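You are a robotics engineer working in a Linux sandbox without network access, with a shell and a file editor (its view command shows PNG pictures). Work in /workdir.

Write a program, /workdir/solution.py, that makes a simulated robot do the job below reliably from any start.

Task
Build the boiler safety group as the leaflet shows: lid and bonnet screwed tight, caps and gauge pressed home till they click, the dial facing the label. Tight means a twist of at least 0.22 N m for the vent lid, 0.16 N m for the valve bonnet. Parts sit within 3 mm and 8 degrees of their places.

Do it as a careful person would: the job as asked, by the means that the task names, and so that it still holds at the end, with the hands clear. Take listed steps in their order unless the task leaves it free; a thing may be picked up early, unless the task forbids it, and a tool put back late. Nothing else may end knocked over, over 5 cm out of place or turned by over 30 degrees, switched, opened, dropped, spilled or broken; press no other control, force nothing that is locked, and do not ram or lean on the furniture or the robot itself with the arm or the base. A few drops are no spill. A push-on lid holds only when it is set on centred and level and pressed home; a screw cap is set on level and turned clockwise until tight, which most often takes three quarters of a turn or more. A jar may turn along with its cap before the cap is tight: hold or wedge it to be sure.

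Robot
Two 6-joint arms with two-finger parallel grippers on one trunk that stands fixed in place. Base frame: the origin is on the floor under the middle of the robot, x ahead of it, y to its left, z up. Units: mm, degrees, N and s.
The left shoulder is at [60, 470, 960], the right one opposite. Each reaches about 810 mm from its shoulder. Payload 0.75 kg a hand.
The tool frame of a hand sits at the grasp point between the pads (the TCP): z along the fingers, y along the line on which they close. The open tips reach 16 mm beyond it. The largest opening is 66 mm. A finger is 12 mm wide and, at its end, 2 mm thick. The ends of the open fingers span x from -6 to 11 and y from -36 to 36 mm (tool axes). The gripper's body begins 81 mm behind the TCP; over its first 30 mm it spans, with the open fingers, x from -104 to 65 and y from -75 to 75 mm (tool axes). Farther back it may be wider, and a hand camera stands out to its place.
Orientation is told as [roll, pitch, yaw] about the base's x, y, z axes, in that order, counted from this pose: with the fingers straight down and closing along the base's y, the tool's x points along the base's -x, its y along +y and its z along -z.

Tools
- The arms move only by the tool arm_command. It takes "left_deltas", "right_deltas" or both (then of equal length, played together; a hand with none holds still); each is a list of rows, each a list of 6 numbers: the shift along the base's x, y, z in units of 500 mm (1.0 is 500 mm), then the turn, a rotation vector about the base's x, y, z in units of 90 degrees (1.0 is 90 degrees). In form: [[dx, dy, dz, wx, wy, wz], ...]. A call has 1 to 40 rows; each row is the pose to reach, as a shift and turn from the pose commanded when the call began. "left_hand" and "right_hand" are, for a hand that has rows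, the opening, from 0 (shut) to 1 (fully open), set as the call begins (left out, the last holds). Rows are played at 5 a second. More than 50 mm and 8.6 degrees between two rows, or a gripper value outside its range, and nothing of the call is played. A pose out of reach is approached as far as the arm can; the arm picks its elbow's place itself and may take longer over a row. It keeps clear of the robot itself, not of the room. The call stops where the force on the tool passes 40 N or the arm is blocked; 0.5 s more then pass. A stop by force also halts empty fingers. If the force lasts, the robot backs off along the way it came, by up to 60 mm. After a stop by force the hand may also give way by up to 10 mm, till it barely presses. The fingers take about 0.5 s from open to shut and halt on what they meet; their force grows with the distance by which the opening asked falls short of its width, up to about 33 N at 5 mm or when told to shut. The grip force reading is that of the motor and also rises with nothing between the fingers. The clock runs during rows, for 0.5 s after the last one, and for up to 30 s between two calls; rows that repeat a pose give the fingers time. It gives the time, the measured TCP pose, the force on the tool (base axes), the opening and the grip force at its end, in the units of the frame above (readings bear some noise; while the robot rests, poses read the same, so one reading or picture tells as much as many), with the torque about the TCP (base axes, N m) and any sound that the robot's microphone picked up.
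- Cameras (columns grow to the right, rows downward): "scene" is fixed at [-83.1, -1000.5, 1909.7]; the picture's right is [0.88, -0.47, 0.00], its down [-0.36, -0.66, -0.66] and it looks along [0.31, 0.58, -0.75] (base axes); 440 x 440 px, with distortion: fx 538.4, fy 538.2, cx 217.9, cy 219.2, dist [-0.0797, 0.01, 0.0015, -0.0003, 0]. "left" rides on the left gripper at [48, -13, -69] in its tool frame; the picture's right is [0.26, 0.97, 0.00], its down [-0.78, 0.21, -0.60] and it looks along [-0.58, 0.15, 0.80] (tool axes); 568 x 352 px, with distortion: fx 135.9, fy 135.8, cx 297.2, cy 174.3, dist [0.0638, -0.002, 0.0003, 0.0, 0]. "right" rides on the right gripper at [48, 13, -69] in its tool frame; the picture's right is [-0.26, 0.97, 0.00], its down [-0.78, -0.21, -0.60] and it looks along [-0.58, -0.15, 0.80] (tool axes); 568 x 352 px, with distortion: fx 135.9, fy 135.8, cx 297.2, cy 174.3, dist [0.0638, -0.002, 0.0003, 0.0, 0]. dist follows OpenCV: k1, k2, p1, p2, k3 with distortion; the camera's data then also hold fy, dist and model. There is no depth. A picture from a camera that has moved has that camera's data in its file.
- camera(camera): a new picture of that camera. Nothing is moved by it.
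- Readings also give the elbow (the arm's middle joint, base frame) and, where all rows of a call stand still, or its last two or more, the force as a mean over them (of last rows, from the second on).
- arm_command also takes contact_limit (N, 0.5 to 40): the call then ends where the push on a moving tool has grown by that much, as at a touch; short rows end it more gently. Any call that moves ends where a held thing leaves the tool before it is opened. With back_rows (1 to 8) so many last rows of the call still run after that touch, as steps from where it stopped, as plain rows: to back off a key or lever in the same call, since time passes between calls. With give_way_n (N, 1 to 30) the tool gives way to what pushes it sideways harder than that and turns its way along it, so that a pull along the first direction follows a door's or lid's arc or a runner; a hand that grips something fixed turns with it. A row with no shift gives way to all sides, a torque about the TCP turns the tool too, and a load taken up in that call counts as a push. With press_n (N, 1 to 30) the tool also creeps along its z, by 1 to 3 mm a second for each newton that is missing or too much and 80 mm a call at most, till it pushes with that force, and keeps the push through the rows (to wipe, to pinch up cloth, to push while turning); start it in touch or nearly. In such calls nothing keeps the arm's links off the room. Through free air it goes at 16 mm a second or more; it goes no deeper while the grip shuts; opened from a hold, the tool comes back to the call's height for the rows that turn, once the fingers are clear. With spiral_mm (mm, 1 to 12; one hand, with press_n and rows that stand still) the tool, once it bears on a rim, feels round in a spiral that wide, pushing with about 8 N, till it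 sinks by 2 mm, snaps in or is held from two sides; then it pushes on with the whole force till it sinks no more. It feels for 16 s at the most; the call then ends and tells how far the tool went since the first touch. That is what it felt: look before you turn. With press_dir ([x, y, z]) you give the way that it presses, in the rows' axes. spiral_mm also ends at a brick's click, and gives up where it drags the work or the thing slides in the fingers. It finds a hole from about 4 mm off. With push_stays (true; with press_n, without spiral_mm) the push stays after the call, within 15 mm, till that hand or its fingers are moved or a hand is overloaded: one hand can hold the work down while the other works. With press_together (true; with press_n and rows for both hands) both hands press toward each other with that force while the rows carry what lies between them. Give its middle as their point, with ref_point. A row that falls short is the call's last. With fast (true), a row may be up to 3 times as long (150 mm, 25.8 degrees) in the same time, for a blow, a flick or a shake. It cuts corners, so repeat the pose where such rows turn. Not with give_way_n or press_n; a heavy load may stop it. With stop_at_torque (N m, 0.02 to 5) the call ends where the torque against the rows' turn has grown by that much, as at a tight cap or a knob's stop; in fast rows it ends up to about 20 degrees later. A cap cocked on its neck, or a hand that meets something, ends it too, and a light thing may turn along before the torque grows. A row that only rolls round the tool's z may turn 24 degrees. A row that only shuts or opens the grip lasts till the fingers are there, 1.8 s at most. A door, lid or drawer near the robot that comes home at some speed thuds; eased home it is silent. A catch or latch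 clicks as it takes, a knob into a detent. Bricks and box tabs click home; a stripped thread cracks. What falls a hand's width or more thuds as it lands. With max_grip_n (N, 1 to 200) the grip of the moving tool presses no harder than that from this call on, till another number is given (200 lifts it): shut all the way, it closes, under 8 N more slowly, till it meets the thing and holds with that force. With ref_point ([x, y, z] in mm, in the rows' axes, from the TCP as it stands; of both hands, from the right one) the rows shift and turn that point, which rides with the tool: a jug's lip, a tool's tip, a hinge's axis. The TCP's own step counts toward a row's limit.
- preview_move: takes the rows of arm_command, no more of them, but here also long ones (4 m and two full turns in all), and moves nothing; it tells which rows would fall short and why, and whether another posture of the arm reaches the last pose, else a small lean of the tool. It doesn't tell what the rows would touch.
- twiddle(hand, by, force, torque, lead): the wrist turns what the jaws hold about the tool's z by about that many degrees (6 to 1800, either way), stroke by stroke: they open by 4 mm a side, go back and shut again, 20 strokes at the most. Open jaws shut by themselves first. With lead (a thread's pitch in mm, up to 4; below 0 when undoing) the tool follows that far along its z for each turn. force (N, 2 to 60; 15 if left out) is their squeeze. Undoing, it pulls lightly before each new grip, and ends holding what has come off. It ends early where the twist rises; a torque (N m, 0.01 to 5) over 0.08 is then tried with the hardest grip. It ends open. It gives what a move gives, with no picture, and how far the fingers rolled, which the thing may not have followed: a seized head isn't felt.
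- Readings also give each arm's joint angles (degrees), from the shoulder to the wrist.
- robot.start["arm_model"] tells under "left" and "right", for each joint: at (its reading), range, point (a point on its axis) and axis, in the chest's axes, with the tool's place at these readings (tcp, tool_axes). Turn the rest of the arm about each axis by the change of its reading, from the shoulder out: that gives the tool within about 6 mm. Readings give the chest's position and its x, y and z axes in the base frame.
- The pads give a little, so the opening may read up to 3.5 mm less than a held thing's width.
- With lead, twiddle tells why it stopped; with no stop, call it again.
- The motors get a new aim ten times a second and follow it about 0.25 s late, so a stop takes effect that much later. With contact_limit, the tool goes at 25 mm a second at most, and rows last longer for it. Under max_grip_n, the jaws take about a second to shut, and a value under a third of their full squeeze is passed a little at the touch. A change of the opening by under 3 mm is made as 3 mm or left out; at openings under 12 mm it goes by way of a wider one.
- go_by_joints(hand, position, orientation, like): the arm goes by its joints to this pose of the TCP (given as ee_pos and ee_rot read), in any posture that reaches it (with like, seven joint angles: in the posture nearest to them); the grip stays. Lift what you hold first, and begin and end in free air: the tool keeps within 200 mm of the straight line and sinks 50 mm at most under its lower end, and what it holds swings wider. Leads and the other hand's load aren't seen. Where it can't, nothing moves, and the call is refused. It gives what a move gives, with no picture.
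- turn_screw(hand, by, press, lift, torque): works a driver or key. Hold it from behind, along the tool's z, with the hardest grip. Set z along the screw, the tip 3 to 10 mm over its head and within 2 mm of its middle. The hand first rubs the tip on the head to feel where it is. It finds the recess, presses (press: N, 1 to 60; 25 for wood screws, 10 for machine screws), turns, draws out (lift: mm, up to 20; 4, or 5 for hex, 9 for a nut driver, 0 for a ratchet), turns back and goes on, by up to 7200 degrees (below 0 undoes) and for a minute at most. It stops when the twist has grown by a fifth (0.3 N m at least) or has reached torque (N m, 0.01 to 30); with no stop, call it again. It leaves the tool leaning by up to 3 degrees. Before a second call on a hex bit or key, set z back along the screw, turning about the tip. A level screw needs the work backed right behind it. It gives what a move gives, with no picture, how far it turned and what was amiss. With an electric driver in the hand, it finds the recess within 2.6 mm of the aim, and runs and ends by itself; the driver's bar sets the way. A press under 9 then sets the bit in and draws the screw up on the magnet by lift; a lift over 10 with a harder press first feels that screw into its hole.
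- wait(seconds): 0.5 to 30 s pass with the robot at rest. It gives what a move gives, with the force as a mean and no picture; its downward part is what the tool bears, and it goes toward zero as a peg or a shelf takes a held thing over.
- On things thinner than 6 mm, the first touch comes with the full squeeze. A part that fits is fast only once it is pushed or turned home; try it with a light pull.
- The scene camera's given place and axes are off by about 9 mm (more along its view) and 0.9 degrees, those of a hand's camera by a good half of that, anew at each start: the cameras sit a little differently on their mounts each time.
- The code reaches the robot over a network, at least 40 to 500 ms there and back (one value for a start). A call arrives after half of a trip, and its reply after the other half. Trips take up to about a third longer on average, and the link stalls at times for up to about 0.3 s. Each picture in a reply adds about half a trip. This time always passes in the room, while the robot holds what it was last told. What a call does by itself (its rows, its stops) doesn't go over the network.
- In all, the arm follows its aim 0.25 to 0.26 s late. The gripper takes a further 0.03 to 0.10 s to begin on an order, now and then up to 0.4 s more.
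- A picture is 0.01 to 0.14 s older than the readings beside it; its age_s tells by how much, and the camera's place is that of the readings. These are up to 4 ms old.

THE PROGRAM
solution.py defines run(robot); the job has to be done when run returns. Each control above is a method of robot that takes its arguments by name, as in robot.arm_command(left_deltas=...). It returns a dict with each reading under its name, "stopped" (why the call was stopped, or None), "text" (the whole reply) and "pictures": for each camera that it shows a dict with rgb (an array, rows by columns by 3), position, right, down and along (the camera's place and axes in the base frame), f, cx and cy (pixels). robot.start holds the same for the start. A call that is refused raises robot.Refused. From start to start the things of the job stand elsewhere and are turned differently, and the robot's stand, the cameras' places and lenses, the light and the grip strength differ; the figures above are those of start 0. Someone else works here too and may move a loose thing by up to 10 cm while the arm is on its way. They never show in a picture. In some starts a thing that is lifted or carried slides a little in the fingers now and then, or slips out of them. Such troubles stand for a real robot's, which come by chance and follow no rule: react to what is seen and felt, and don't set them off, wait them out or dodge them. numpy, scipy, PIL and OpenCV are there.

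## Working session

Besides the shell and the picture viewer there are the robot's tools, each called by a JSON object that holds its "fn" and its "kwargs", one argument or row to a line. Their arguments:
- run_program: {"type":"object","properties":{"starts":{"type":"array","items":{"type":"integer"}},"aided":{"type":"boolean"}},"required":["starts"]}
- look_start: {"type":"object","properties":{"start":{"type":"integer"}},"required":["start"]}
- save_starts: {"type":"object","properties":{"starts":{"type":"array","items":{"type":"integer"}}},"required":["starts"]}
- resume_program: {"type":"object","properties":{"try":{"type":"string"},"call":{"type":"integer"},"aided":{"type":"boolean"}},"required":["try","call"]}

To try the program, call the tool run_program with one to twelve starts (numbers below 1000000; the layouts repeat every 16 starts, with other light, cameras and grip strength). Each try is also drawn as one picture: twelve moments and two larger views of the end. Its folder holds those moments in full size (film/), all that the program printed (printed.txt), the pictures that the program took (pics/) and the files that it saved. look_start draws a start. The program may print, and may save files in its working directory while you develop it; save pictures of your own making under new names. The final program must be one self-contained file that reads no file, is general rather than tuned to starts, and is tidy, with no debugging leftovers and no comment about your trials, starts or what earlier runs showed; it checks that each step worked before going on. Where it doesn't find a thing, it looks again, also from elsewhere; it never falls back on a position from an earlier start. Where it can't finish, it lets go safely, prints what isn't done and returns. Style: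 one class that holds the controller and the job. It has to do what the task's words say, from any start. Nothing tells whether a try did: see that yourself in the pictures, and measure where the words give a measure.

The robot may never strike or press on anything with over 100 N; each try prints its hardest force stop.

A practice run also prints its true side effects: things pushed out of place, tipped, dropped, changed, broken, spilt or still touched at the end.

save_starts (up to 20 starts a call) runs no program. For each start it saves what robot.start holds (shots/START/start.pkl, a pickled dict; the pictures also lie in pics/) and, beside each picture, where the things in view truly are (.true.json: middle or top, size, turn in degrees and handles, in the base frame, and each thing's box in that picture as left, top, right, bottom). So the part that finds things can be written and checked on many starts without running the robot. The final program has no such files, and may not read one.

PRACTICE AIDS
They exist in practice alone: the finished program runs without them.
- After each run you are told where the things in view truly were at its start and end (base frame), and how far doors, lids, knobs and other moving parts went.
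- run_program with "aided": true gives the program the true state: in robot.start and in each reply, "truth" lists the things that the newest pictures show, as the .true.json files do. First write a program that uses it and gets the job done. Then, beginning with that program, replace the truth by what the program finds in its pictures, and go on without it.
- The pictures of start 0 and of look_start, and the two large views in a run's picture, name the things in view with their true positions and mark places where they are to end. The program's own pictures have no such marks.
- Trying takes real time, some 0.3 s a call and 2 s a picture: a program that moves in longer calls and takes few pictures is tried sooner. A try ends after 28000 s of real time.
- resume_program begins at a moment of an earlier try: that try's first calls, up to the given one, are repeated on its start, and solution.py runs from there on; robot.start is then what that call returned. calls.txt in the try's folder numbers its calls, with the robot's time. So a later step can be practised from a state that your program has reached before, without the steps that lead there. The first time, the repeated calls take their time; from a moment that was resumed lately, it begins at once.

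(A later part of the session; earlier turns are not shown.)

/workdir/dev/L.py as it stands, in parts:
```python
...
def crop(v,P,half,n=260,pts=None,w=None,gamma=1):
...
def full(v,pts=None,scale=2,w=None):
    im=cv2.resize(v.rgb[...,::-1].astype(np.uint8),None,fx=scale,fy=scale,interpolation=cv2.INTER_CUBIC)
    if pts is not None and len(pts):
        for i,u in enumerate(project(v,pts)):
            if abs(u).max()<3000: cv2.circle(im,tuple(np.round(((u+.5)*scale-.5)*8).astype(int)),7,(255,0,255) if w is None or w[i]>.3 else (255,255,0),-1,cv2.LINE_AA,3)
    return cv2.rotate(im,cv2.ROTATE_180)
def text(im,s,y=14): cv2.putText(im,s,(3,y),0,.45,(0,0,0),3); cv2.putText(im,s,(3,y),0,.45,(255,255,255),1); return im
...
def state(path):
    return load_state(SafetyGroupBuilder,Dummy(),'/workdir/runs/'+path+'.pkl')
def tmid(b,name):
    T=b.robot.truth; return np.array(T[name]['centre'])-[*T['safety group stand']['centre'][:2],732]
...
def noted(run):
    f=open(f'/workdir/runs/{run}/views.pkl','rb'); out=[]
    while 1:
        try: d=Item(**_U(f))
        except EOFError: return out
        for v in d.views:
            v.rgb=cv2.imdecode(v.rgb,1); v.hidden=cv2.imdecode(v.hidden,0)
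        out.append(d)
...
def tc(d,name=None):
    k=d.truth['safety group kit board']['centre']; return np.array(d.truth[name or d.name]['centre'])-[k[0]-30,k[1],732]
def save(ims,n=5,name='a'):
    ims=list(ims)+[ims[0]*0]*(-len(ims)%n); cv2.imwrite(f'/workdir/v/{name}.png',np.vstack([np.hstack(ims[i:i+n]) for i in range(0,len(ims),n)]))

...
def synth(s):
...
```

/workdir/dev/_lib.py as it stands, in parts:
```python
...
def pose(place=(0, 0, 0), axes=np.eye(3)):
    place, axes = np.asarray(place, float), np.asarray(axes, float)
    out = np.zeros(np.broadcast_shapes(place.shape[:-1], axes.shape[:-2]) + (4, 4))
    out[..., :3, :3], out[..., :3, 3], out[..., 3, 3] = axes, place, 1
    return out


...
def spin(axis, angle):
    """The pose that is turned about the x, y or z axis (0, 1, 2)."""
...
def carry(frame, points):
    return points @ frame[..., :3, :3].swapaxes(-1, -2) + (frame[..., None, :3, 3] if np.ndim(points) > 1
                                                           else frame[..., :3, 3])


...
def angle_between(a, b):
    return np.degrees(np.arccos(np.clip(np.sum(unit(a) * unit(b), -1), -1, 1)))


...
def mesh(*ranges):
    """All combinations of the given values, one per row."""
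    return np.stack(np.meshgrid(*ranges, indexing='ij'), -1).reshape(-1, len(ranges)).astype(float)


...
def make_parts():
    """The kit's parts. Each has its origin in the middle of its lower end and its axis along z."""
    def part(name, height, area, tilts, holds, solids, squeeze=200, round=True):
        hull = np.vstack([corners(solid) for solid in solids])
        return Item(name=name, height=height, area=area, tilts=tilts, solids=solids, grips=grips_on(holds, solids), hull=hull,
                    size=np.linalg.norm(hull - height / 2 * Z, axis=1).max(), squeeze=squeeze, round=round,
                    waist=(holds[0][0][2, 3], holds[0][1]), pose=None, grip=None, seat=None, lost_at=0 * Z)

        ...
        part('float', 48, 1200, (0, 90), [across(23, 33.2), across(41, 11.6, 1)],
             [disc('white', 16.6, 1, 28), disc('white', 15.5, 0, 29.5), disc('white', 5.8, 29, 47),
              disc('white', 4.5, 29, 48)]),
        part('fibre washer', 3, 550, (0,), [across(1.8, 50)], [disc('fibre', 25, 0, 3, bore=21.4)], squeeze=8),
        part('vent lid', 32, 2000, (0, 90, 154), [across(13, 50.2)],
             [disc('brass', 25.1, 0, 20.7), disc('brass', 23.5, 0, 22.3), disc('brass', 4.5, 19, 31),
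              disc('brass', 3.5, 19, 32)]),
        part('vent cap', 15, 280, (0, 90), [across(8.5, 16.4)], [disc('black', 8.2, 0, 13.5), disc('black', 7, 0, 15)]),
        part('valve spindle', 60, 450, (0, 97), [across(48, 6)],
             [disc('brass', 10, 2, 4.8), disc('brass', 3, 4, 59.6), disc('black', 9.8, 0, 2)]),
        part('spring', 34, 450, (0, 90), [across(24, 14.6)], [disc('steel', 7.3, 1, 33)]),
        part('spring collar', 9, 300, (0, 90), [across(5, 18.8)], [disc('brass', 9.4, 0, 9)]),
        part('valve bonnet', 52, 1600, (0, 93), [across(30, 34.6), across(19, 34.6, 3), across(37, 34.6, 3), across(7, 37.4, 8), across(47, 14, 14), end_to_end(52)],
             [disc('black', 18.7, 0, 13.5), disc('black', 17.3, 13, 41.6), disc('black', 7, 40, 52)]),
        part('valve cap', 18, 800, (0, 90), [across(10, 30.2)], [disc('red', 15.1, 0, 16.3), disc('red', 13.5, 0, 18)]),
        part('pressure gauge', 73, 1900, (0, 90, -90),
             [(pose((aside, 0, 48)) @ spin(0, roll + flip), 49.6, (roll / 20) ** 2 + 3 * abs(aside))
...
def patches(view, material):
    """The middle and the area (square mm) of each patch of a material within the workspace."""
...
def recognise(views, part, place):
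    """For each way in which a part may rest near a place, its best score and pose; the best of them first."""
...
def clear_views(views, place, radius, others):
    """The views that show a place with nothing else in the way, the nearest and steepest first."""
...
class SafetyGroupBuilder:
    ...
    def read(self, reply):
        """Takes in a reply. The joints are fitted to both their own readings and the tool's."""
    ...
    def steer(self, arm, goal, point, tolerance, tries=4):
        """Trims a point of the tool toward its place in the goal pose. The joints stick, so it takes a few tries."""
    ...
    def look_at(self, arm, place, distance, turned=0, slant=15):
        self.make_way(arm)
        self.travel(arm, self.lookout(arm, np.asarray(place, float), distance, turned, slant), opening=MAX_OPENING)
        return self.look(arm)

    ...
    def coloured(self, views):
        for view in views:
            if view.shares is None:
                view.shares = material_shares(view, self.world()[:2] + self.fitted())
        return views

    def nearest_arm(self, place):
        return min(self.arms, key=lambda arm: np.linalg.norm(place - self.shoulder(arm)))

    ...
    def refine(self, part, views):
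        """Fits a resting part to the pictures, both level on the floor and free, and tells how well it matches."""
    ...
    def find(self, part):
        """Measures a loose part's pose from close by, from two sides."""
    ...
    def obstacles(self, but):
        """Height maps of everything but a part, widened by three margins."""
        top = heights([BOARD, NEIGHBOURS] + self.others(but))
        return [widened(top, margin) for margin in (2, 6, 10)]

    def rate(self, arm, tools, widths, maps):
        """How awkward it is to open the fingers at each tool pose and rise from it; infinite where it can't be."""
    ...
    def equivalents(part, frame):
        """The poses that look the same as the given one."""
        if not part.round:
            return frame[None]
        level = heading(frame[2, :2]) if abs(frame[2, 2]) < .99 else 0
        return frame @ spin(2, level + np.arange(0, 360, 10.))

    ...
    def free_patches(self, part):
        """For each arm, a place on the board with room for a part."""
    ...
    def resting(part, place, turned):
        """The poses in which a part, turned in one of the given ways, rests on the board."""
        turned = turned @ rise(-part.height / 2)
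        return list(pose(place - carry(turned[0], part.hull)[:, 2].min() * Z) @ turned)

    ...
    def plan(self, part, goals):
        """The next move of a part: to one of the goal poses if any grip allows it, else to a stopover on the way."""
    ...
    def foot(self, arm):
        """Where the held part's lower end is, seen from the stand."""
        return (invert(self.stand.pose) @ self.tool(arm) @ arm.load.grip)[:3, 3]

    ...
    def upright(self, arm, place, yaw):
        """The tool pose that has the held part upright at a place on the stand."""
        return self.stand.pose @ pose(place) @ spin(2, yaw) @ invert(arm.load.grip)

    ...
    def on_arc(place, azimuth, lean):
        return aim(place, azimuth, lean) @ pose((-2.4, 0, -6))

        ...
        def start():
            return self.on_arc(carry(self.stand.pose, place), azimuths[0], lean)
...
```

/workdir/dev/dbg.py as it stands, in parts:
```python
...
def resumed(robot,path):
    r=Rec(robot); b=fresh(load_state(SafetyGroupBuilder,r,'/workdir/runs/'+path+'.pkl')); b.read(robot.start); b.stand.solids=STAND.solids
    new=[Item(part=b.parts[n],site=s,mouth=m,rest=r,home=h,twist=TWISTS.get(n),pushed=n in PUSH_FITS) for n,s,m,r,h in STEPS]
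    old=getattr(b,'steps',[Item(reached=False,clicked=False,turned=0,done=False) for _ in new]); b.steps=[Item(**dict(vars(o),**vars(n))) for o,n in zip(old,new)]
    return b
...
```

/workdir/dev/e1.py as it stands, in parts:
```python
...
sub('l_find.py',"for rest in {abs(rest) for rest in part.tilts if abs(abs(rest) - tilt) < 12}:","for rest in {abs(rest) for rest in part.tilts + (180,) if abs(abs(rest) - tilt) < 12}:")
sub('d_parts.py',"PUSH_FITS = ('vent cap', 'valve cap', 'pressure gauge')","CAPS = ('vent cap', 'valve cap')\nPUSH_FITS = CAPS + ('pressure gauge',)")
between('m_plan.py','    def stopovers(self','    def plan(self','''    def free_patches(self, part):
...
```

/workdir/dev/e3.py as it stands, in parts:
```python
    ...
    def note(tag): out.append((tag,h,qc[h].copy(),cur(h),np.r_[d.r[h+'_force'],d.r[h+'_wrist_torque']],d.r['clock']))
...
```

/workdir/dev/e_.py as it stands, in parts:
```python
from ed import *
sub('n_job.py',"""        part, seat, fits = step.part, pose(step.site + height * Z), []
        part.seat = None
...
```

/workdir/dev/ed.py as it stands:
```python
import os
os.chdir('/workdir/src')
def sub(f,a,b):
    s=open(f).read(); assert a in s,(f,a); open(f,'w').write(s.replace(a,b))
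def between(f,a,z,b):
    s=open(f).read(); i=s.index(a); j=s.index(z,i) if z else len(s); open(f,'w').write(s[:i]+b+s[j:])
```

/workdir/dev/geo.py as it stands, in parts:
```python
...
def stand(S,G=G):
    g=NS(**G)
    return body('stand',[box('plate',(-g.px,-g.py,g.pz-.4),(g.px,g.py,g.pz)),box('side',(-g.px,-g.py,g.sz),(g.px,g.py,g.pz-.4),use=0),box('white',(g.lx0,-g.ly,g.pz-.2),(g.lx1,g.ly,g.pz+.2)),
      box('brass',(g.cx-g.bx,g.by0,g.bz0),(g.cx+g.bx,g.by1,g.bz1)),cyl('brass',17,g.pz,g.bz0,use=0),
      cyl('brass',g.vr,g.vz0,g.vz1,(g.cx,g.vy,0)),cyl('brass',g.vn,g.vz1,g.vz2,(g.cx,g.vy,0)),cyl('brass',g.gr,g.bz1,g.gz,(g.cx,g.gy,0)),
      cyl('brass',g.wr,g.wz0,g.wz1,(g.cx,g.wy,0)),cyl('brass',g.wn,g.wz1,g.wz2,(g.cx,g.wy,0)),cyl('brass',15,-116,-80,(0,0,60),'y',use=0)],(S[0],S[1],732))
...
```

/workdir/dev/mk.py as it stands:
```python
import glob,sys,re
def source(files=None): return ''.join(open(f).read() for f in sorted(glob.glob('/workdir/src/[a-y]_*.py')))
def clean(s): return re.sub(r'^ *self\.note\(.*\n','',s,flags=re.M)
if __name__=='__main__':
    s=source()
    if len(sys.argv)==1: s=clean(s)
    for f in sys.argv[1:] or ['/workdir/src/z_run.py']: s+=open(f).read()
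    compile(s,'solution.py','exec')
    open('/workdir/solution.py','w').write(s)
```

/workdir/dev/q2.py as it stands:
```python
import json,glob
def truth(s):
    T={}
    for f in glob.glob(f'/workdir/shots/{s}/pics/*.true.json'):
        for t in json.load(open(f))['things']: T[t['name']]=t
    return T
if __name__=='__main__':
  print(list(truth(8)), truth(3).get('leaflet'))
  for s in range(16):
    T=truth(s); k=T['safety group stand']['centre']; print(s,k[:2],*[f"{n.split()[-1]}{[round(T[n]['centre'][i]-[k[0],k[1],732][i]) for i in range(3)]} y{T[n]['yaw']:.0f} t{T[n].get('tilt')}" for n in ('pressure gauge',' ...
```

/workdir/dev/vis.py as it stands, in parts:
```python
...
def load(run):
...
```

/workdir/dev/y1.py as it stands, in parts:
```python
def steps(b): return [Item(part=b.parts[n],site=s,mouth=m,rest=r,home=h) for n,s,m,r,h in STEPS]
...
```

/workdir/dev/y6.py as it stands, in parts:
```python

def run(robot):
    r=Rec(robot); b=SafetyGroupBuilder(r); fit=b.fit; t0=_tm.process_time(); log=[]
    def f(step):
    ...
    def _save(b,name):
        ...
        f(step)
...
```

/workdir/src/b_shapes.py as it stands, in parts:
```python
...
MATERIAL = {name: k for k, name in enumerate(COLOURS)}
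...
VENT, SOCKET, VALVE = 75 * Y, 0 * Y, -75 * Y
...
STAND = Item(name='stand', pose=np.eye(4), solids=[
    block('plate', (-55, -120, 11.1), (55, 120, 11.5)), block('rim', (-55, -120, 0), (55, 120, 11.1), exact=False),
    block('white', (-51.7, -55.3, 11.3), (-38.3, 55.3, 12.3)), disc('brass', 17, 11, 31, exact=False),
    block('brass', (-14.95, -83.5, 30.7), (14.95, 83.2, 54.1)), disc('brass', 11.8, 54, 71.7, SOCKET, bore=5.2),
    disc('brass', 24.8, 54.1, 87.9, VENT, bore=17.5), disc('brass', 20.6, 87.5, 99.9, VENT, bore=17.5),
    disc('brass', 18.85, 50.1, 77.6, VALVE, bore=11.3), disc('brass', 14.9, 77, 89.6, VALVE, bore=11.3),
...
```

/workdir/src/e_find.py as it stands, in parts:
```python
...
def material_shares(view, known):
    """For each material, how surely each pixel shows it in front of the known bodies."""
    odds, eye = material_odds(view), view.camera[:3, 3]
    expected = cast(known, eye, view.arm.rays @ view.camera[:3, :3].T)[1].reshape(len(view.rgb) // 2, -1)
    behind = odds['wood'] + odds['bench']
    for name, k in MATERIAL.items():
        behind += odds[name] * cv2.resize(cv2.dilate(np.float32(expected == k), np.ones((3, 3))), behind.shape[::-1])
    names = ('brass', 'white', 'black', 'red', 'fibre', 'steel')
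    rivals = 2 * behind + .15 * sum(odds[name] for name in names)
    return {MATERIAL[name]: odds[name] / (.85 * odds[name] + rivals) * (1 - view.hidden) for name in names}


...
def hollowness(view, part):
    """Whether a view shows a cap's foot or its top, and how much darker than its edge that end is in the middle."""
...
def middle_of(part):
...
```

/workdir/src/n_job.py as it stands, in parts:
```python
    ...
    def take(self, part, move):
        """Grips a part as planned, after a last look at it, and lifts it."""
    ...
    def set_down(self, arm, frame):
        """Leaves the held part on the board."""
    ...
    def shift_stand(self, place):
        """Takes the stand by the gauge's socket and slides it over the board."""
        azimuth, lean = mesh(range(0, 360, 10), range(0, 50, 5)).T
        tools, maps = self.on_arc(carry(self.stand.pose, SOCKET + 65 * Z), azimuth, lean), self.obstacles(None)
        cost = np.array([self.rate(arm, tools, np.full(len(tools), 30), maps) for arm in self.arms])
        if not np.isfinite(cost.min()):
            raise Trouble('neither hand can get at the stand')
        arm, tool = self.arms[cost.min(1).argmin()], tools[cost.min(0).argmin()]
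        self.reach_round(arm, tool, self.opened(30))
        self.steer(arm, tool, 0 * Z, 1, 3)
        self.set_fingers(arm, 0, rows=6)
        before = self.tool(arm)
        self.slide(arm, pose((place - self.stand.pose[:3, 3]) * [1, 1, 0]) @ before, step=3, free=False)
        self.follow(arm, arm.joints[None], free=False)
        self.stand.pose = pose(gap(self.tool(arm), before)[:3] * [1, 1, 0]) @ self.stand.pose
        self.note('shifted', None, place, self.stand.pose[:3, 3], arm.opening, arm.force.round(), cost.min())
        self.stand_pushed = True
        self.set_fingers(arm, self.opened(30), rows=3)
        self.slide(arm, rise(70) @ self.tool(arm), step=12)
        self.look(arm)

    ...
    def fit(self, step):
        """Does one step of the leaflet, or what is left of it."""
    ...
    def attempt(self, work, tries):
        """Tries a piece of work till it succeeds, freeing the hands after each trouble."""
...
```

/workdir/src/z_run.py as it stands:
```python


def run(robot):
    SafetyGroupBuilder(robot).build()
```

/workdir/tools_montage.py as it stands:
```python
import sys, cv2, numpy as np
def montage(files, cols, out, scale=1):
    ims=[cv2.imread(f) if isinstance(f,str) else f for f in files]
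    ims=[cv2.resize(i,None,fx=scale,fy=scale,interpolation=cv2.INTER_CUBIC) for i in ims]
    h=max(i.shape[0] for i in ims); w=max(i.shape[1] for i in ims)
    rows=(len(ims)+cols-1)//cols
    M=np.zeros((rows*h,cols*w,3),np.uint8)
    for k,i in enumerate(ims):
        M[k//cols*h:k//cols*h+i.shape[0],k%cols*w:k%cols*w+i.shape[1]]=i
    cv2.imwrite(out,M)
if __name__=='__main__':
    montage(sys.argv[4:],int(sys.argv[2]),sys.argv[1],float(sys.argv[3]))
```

```bash
cd /workdir/dev; cat > u3.py <<'E'
from L import *
b=synth(13); p=b.parts['pressure gauge']
for st in b.steps[:-1]: st.part.seat=pose(st.site+st.home*Z)
azimuth, lean = mesh(range(0, 360, 10), range(0, 50, 5)).T; maps=b.obstacles(None)
for name,pl,w in (('sock',SOCKET+65*Z,30),('sock',SOCKET+65*Z,33),('sock',SOCKET+69*Z,30),('lid',VENT+104*Z,56),('bon',VALVE+108*Z,41)):
    tools = b.on_arc(carry(b.stand.pose, pl), azimuth, lean)
    cost = np.array([b.rate(arm, tools, np.full(len(tools), w), maps) for arm in b.arms]); print(name,pl,w,cost.min(1),azimuth[cost.argmin(1)],lean[cost.argmin(1)])
b=state('022_start15/s1'); b.stand=Item(**vars(STAND)); b.parts={p.name:p for p in make_parts()};[vars(v).setdefault("shares",None) for v in b.views]
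p=b.parts['valve spindle']; P=tmid(b,p.name); V=b.coloured(b.views)
for v in V:
    for pl,a in patches(v,MATERIAL['brass']):
        if np.linalg.norm((pl-P)[:2])<60: print(v.camera[:3,3].round(),pl.round(),a.round(),len(clear_views(V,pl,.6*p.size,[b.stand])))
sh=clear_views(V,P,.6*p.size,[b.stand]); print(len(sh))
print([(round(s,2),carry(f,30*Z).round(),angle_between(f[:3,2],Z).round()) for s,f in recognise(sh[:3],p,P+[3,0,20])])
save([cv2.resize(np.uint8(255*v.shares[MATERIAL['brass']]),None,fx=1.3,fy=1.3) for v in sh[:2]],2)
E
python u3.py
```

```text
sock [ 0.  0. 65.] 30 [inf inf] [0. 0.] [0. 0.]
sock [ 0.  0. 65.] 33 [inf inf] [0. 0.] [0. 0.]
sock [ 0.  0. 69.] 30 [ 5.48 19.05] [ 0. 20.] [35. 45.]
lid [  0.  75. 104.] 56 [4.01  inf] [310.   0.] [10.  0.]
bon [  0. -75. 108.] 41 [6.01 5.65] [310.  50.] [30. 30.]
[  8. 217. 253.] [-169.  -46.   10.] 538.0 3
[-124.  113.  273.] [-175.  -55.   10.] 615.0 3
[-128. -119.  263.] [-179.  -70.   10.] 517.0 3
3
[(np.float64(0.22), array([-178.,  -67.,   -8.]), np.float64(97.0)), (np.float64(0.21), array([-178.,  -67.,   -9.]), np.float64(107.0)), (np.float64(0.09), array([-150.,  -43.,   -1.]), np.float64(87.0)), (np.float64(0.04), array([-155.,  -69.,   21.]), np.float64(0.0))]
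```

```bash
cd /workdir/dev; cat > e1.py <<'E'
from ed import *
sub('n_job.py','SOCKET + 65 * Z','SOCKET + 69 * Z')
sub('e_find.py',"""    names = ('brass', 'white'""","""    odds['black'] *= cv2.resize(np.float32(expected != MATERIAL['room']), behind.shape[::-1])
    names = ('brass', 'white'""")
E
python e1.py; python u3.py | tail -1; cat > y8.py <<'E'

def run(robot):
    b=resumed(robot,'035_start160/s3')
    for k in (3,8):
        st=b.steps[k]; p=st.part
        try:
            for tilt in (90,180):
                for _ in range(3):
                    b.find(p)
                    pl=list(b.free_patches(p))[0 if middle_of(p)[1]>0 else 1]
                    goals=np.concatenate([b.equivalents(p,f) for f in b.resting(p,pl,spin(2,np.arange(0,360 if tilt==90 else 1,30.))@spin(1,tilt))])
                    m=b.plan(p,goals); b.take(p,m); b.set_down(m.arm,m.end)
                    if m.final: break
                P=middle_of(p); arm=b.nearest_arm(P)
                for turned in ((-80,-40,0,40,80) if tilt==90 else (0,)):
                    v=b.look_at(arm,P,150,turned,50); b.refine(p,[v]); b.note('end',p,turned,hollowness(v,p),angle_between(v.camera[:3,3]-P,p.pose[:3,2]),views=[v])
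            if k==3: print(b.attempt(lambda:b.fit(st),3))
            else: b.find(p)
        except Exception: _tb.print_exc(limit=-3); b.attempt(b.free_hands,2)
E
python mk.py rec.py dbg.py y8.py; grep -h "^0:" ../runs/035_start160/printed.txt
```

```text
[(np.float64(0.43), array([-180.,  -67.,   -8.]), np.float64(97.0)), (np.float64(0.39), array([-178.,  -67.,   -9.]), np.float64(107.0)), (np.float64(0.29), array([-180.,  -65.,   -7.]), np.float64(87.0)), (np.float64(0.19), array([-193.,  -65.,   18.]), np.float64(0.0))]
0:40@66 1:81@146 2:108@195 3:216@430 4:244@480 5:273@531 6:310@598 7:339@648 8:472@928 9:533@1017 10:684@1258 cpu 110
```

{"fn": "resume_program", "kwargs": {
  "try": "035_start160",
  "call": 216,
  "aided": true
}}

```text
start 160: the program ran to its end; ended at 750 s after 153 calls; force stops 0; side effects: none; picture: runs/037_start160/film.png
truly, at the start (base frame, mm): float middle [370.0, 66.0, 756.0], turned -63.0 degrees; fibre washer middle [433.0, 260.0, 741.0], turned -90.0 degrees; valve spindle middle [487.0, -189.0, 762.0], turned 68.0 degrees; spring middle [509.0, -363.0, 749.0], turned -57.0 degrees; spring collar middle [449.0, -236.0, 736.0], turned -134.0 degrees; vent lid middle [577.0, 312.0, 748.0], turned -179.0 degrees; vent cap middle [489.0, 331.0, 739.0], turned 165.0 degrees; valve bonnet middle [621.0, -197.0, 750.0], turned 157.0 degrees; valve cap middle [361.0, -185.0, 741.0], turned -112.0 degrees; pressure gauge middle [638.0, -96.0, 744.0], turned 93.0 degrees; safety group stand middle [473.0, -30.0, 782.0], turned -90.0 degrees; safety group kit board middle [503.0, -30.0, 735.0], turned -90.0 degrees
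truly, at the end (base frame, mm): fibre washer middle [474.0, 45.0, 821.0], turned 25.0 degrees; valve spindle middle [487.0, -189.0, 762.0], turned 68.0 degrees; spring middle [509.0, -363.0, 749.0], turned -58.0 degrees; spring collar middle [449.0, -236.0, 736.0], turned -134.0 degrees; vent lid middle [474.0, 45.0, 839.0], turned 81.0 degrees; vent cap middle [474.0, 45.0, 853.0], turned -36.0 degrees; valve bonnet middle [628.0, -180.0, 750.0], turned 72.0 degrees; valve cap middle [433.0, -299.0, 741.0], turned -157.0 degrees; pressure gauge middle [638.0, -96.0, 744.0], turned 93.0 degrees; safety group stand middle [474.0, -30.0, 782.0], turned -90.0 degrees; safety group kit board middle [503.0, -30.0, 735.0], turned -90.0 degrees; blue thermometer middle [598.0, 474.0, 743.0], turned -90.0 degrees; red thermometer middle [598.0, 546.0, 743.0], turned -90.0 degrees; air vent middle [660.0, 474.0, 762.0], turned -90.0 degrees; square parts block middle [629.0, 510.0, 733.0], turned -90.0 degrees; blue valve cap middle [583.0, 615.0, 735.0], turned -90.0 degrees
True
```

```bash
cd /workdir/dev; grep -v "load\|shut" ../runs/037_start160/notes.txt | sed 's/np.True_/T/g; s/True/T/g; s/False/F/g' | cut -c1-170; python - <<'E'
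import glob,cv2,numpy as np
from L import *
ims=[]
for d in noted('037_start160'):
    if d.tag in('end','ends'):
        for v in d.views: ims.append(text(crop(v,tc(d),25,200,gamma=.7),f'{d.n} {d.tag}'))
save(ims[:40],8)
E
```

```text
220 440 find cap (0.73 0.73 0.57 0.72)  |T [16.0 361.0 7.0] err [-0.0 0.8 -0.0] foot 0.0 tilt 0/0
220 440 ends cap ((F -0.040915012) (F -0.011463165))  |T [16.0 361.0 7.0] err [-0.0 0.8 -0.0] foot 0.0 tilt 0/0
222 448 take cap left w 16.4 cost 17 lean 50 T score 0.72 [-0.3 -0.1 0.4]  |T [16.0 361.0 7.0] err [-0.3 0.7 0.4] foot 0.0 tilt 0/0
235 474 end cap -80 (T 1.0705338) 131.7  |T [-57.0 216.0 8.0] err [-0.5 0.6 0.2] foot -3.0 tilt 90/90
237 478 end cap -40 (T 0.62762904) 102.9  |T [-57.0 216.0 8.0] err [-0.3 0.9 0.2] foot -3.0 tilt 90/90
239 481 end cap 0 (F 0.0045638084) 88.42  |T [-57.0 216.0 8.0] err [-0.8 0.8 0.2] foot -3.0 tilt 90/90
241 486 end cap 40 (F 0.032816887) 44.76  |T [-57.0 216.0 8.0] err [-0.3 1.7 0.1] foot -3.0 tilt 90/90
243 490 end cap 80 (F -0.046082973) 38  |T [-57.0 216.0 8.0] err [-0.3 1.4 0.1] foot -3.0 tilt 90/90
247 500 find cap (0.74 0.74 0.66 0.15 0.09)  |T [-57.0 216.0 8.0] err [-0.2 1.4 0.3] foot -3.0 tilt 90/90
251 508 ends cap ((F -0.02630663) (F -0.014814377))  |T [-57.0 216.0 8.0] err [-0.0 1.7 -0.1] foot -3.0 tilt 90/90
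253 516 take cap left w 16.4 cost 20 lean 45 T score 0.77 [-0.5 -0.1 0.3]  |T [-57.0 216.0 8.0] err [-0.5 1.6 0.1] foot -3.0 tilt 90/90
265 540 end cap 0 (T 1.2812366) 128.2  |T [-58.0 216.0 7.0] err [-0.9 0.8 0.5] foot 0.0 tilt 180/180
269 548 find cap (0.67 0.68 0.52 0.13 0.08)  |T [-58.0 216.0 7.0] err [-0.2 1.2 0.8] foot 0.0 tilt 180/0
269 548 ends cap ((F 1.0692811) (F 1.3353467))  |T [-58.0 216.0 7.0] err [-0.2 1.2 0.8] foot 0.0 tilt 180/0
271 554 take cap left w 16.4 cost 63 lean 50 F score 0.77 [-0.1 0.6 -0.4]  |T [-58.0 216.0 7.0] err [-0.4 1.7 0.4] foot 0.0 tilt 180/180
285 584 find cap (0.74 0.71 0.63 0.04 0.08)  |T [-59.0 218.0 8.0] err [-0.3 0.2 0.3] foot -3.0 tilt 90/90
289 592 ends cap ((T 0.66862893) (T 1.1355813))  |T [-59.0 218.0 8.0] err [-0.2 0.6 0.0] foot -3.0 tilt 90/90
291 597 take cap left w 16.4 cost 19 lean 30 T score 0.78 [0.1 -0.1 0.2]  |T [-59.0 218.0 8.0] err [-0.2 0.5 0.2] foot -3.0 tilt 90/90
305 620 aimed cap [0.2 0.2 129.4] 116  |T [1.0 75.0 136.0] err [-0.2 0.6 0.9] foot 128.0 tilt 1/0
306 622 lower cap 116 [0.3 0.2 115.9] [-2.0 3.0 4.0]  |T [1.0 75.0 122.0] err [-0.1 0.5 1.4] foot 115.0 tilt 1/0
307 623 lower cap 114 [0.5 -0.1 116.0] [-3.0 5.0 3.0]  |T [1.0 75.0 122.0] err [0.1 0.3 1.5] foot 115.0 tilt 1/0
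308 625 press cap 6 [0.6 74.9 114.7] [-6.0 8.0 12.0] 1  |T [1.0 75.0 121.0] err [0.2 0.3 1.2] foot 114.0 tilt 1/0 heard: snap
313 630 seat cap (114.4 0.41 113) (114.5 0.47 113) (121.8 0.12 114) (122.3 0.11 113) [0.0 -0.0 0.5 0.7 -0.2 -0.0]  |T [1.0 75.0 121.0] err [-0.8 0.2 1.0] foot 114.0 tilt 
318 642 find cap (0.76 0.76 0.63 0.57)  |T [-112.0 -155.0 9.0] err [-0.6 -0.7 -0.0] foot 0.0 tilt 0/0
318 642 ends cap ((F -0.021064758) (F -0.014741898))  |T [-112.0 -155.0 9.0] err [-0.6 -0.7 -0.0] foot 0.0 tilt 0/0
320 649 take cap right w 30.2 cost 14 lean 60 T score 0.78 [-0.6 -0.0 -0.0]  |T [-112.0 -155.0 9.0] err [-1.2 -0.7 -0.1] foot 0.0 tilt 0/0
334 676 end cap -80 (T 1.1665251) 112.5  |T [-37.0 -265.0 15.0] err [-0.7 -1.3 0.1] foot -1.0 tilt 90/90
336 680 end cap -40 (T 0.880507) 132.8  |T [-37.0 -265.0 15.0] err [-0.8 -1.1 0.1] foot -1.0 tilt 90/90
338 684 end cap 0 (T 1.0957904) 119.2  |T [-37.0 -265.0 15.0] err [-0.8 -0.7 0.1] foot -1.0 tilt 90/90
340 688 end cap 40 (T 1.3671849) 108.5  |T [-37.0 -265.0 15.0] err [-0.8 -0.1 0.1] foot -1.0 tilt 90/90
342 692 end cap 80 (F -0.07387352) 82.02  |T [-37.0 -265.0 15.0] err [-1.2 -1.0 0.1] foot -1.0 tilt 90/90
346 701 find cap (0.73 0.73 0.39)  |T [-37.0 -265.0 15.0] err [-0.7 -0.9 0.2] foot -1.0 tilt 90/89
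350 709 ends cap ((T 0.94008064) (T 0.8909919))  |T [-37.0 -265.0 15.0] err [-0.7 -1.3 0.0] foot -1.0 tilt 90/90
352 716 take cap right w 30.2 cost 24 lean 46 T score 0.71 [-0.4 0.1 -0.2]  |T [-37.0 -265.0 15.0] err [-1.1 -1.1 -0.1] foot -1.0 tilt 90/90
365 741 end cap 0 (T 1.6929536) 139.5  |T [-40.0 -269.0 9.0] err [-0.9 -0.5 -0.0] foot 0.0 tilt 180/180
369 750 find cap (0.69 0.68 0.55)  |T [-40.0 -269.0 9.0] err [-0.8 -0.6 0.2] foot 0.0 tilt 180/179
369 750 ends cap ((T 0.4473617) (T 0.65729475))  |T [-40.0 -269.0 9.0] err [-0.8 -0.6 0.2] foot 0.0 tilt 180/179
```

View /workdir/v/a.png

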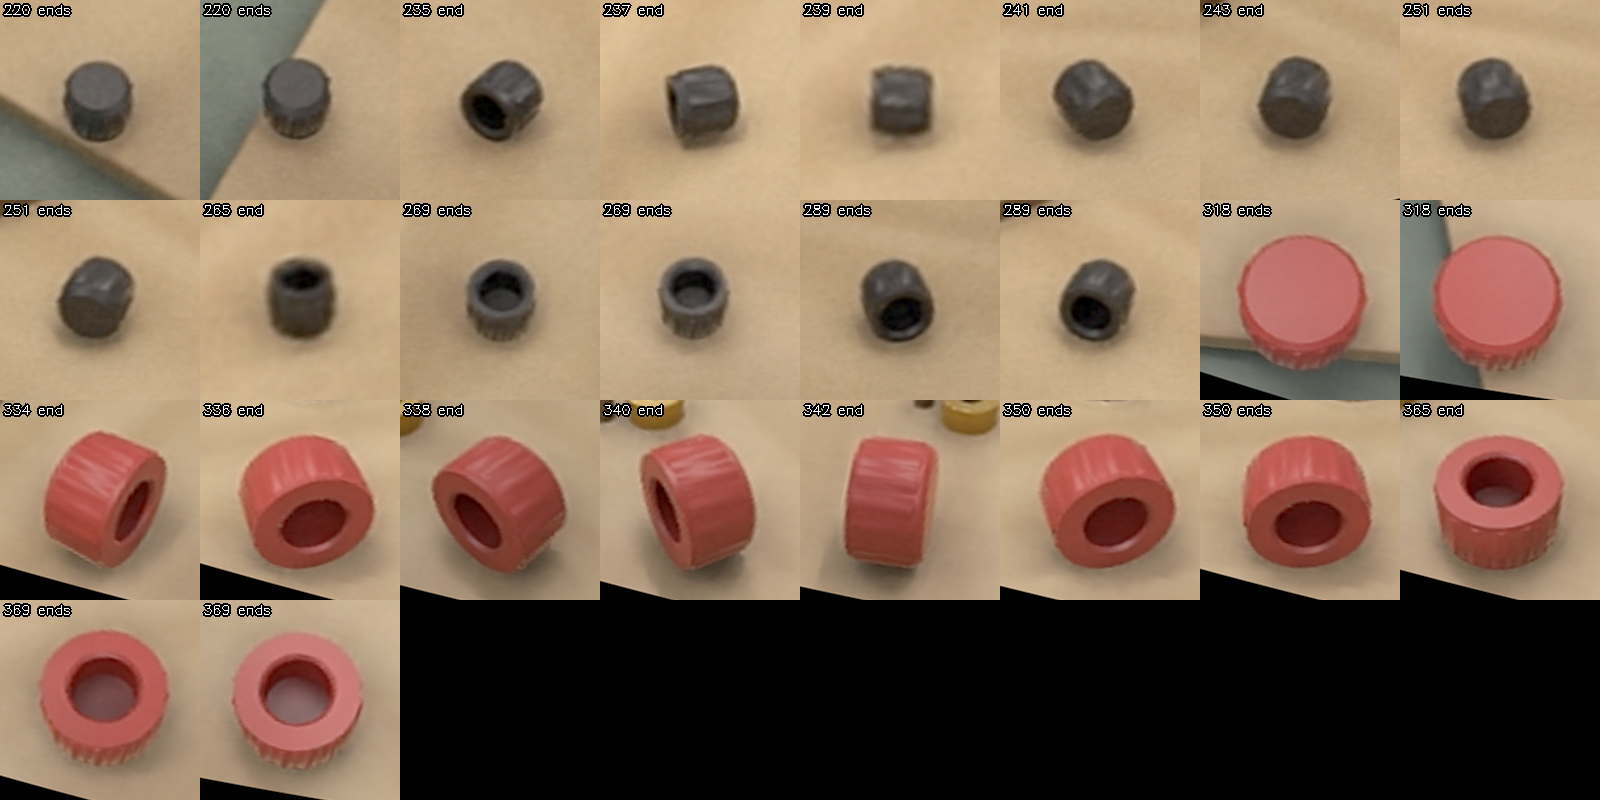

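```bash
cd /workdir/dev; python - <<'E'
s=open('y6.py').read()
s=s.replace("        f(step)\n","        if r.n>1300: raise RuntimeError('too long')\n        f(step)\n").replace("    b.fit=g\n","    b.fit=g\n    if 'hook' in globals(): hook(b)\n")
open('y6.py','w').write(s)
open('h1.py','w').write('''
def hook(b):
    rng=np.random.default_rng(int(abs(b.robot.start['left_ee_pos'][0])*10)); low=b.lower; seen=set()
    def lower(arm,step,yaw,height):
        if step.part.name not in seen:
            seen.add(step.part.name); site=step.site+3*spin(2,rng.uniform(0,360))[:3,0]
            b.steer(arm,b.upright(arm,site+(step.mouth+5)*Z,yaw),arm.load.grip[:3,3],.7); b.note('misaimed',arm.load,b.foot(arm)-step.site)
            step=Item(**dict(vars(step),site=site))
        return low(arm,step,yaw,height)
    b.lower=lower
''')
E
python mk.py rec.py dbg.py h1.py y6.py
```

```text
(no output)
```

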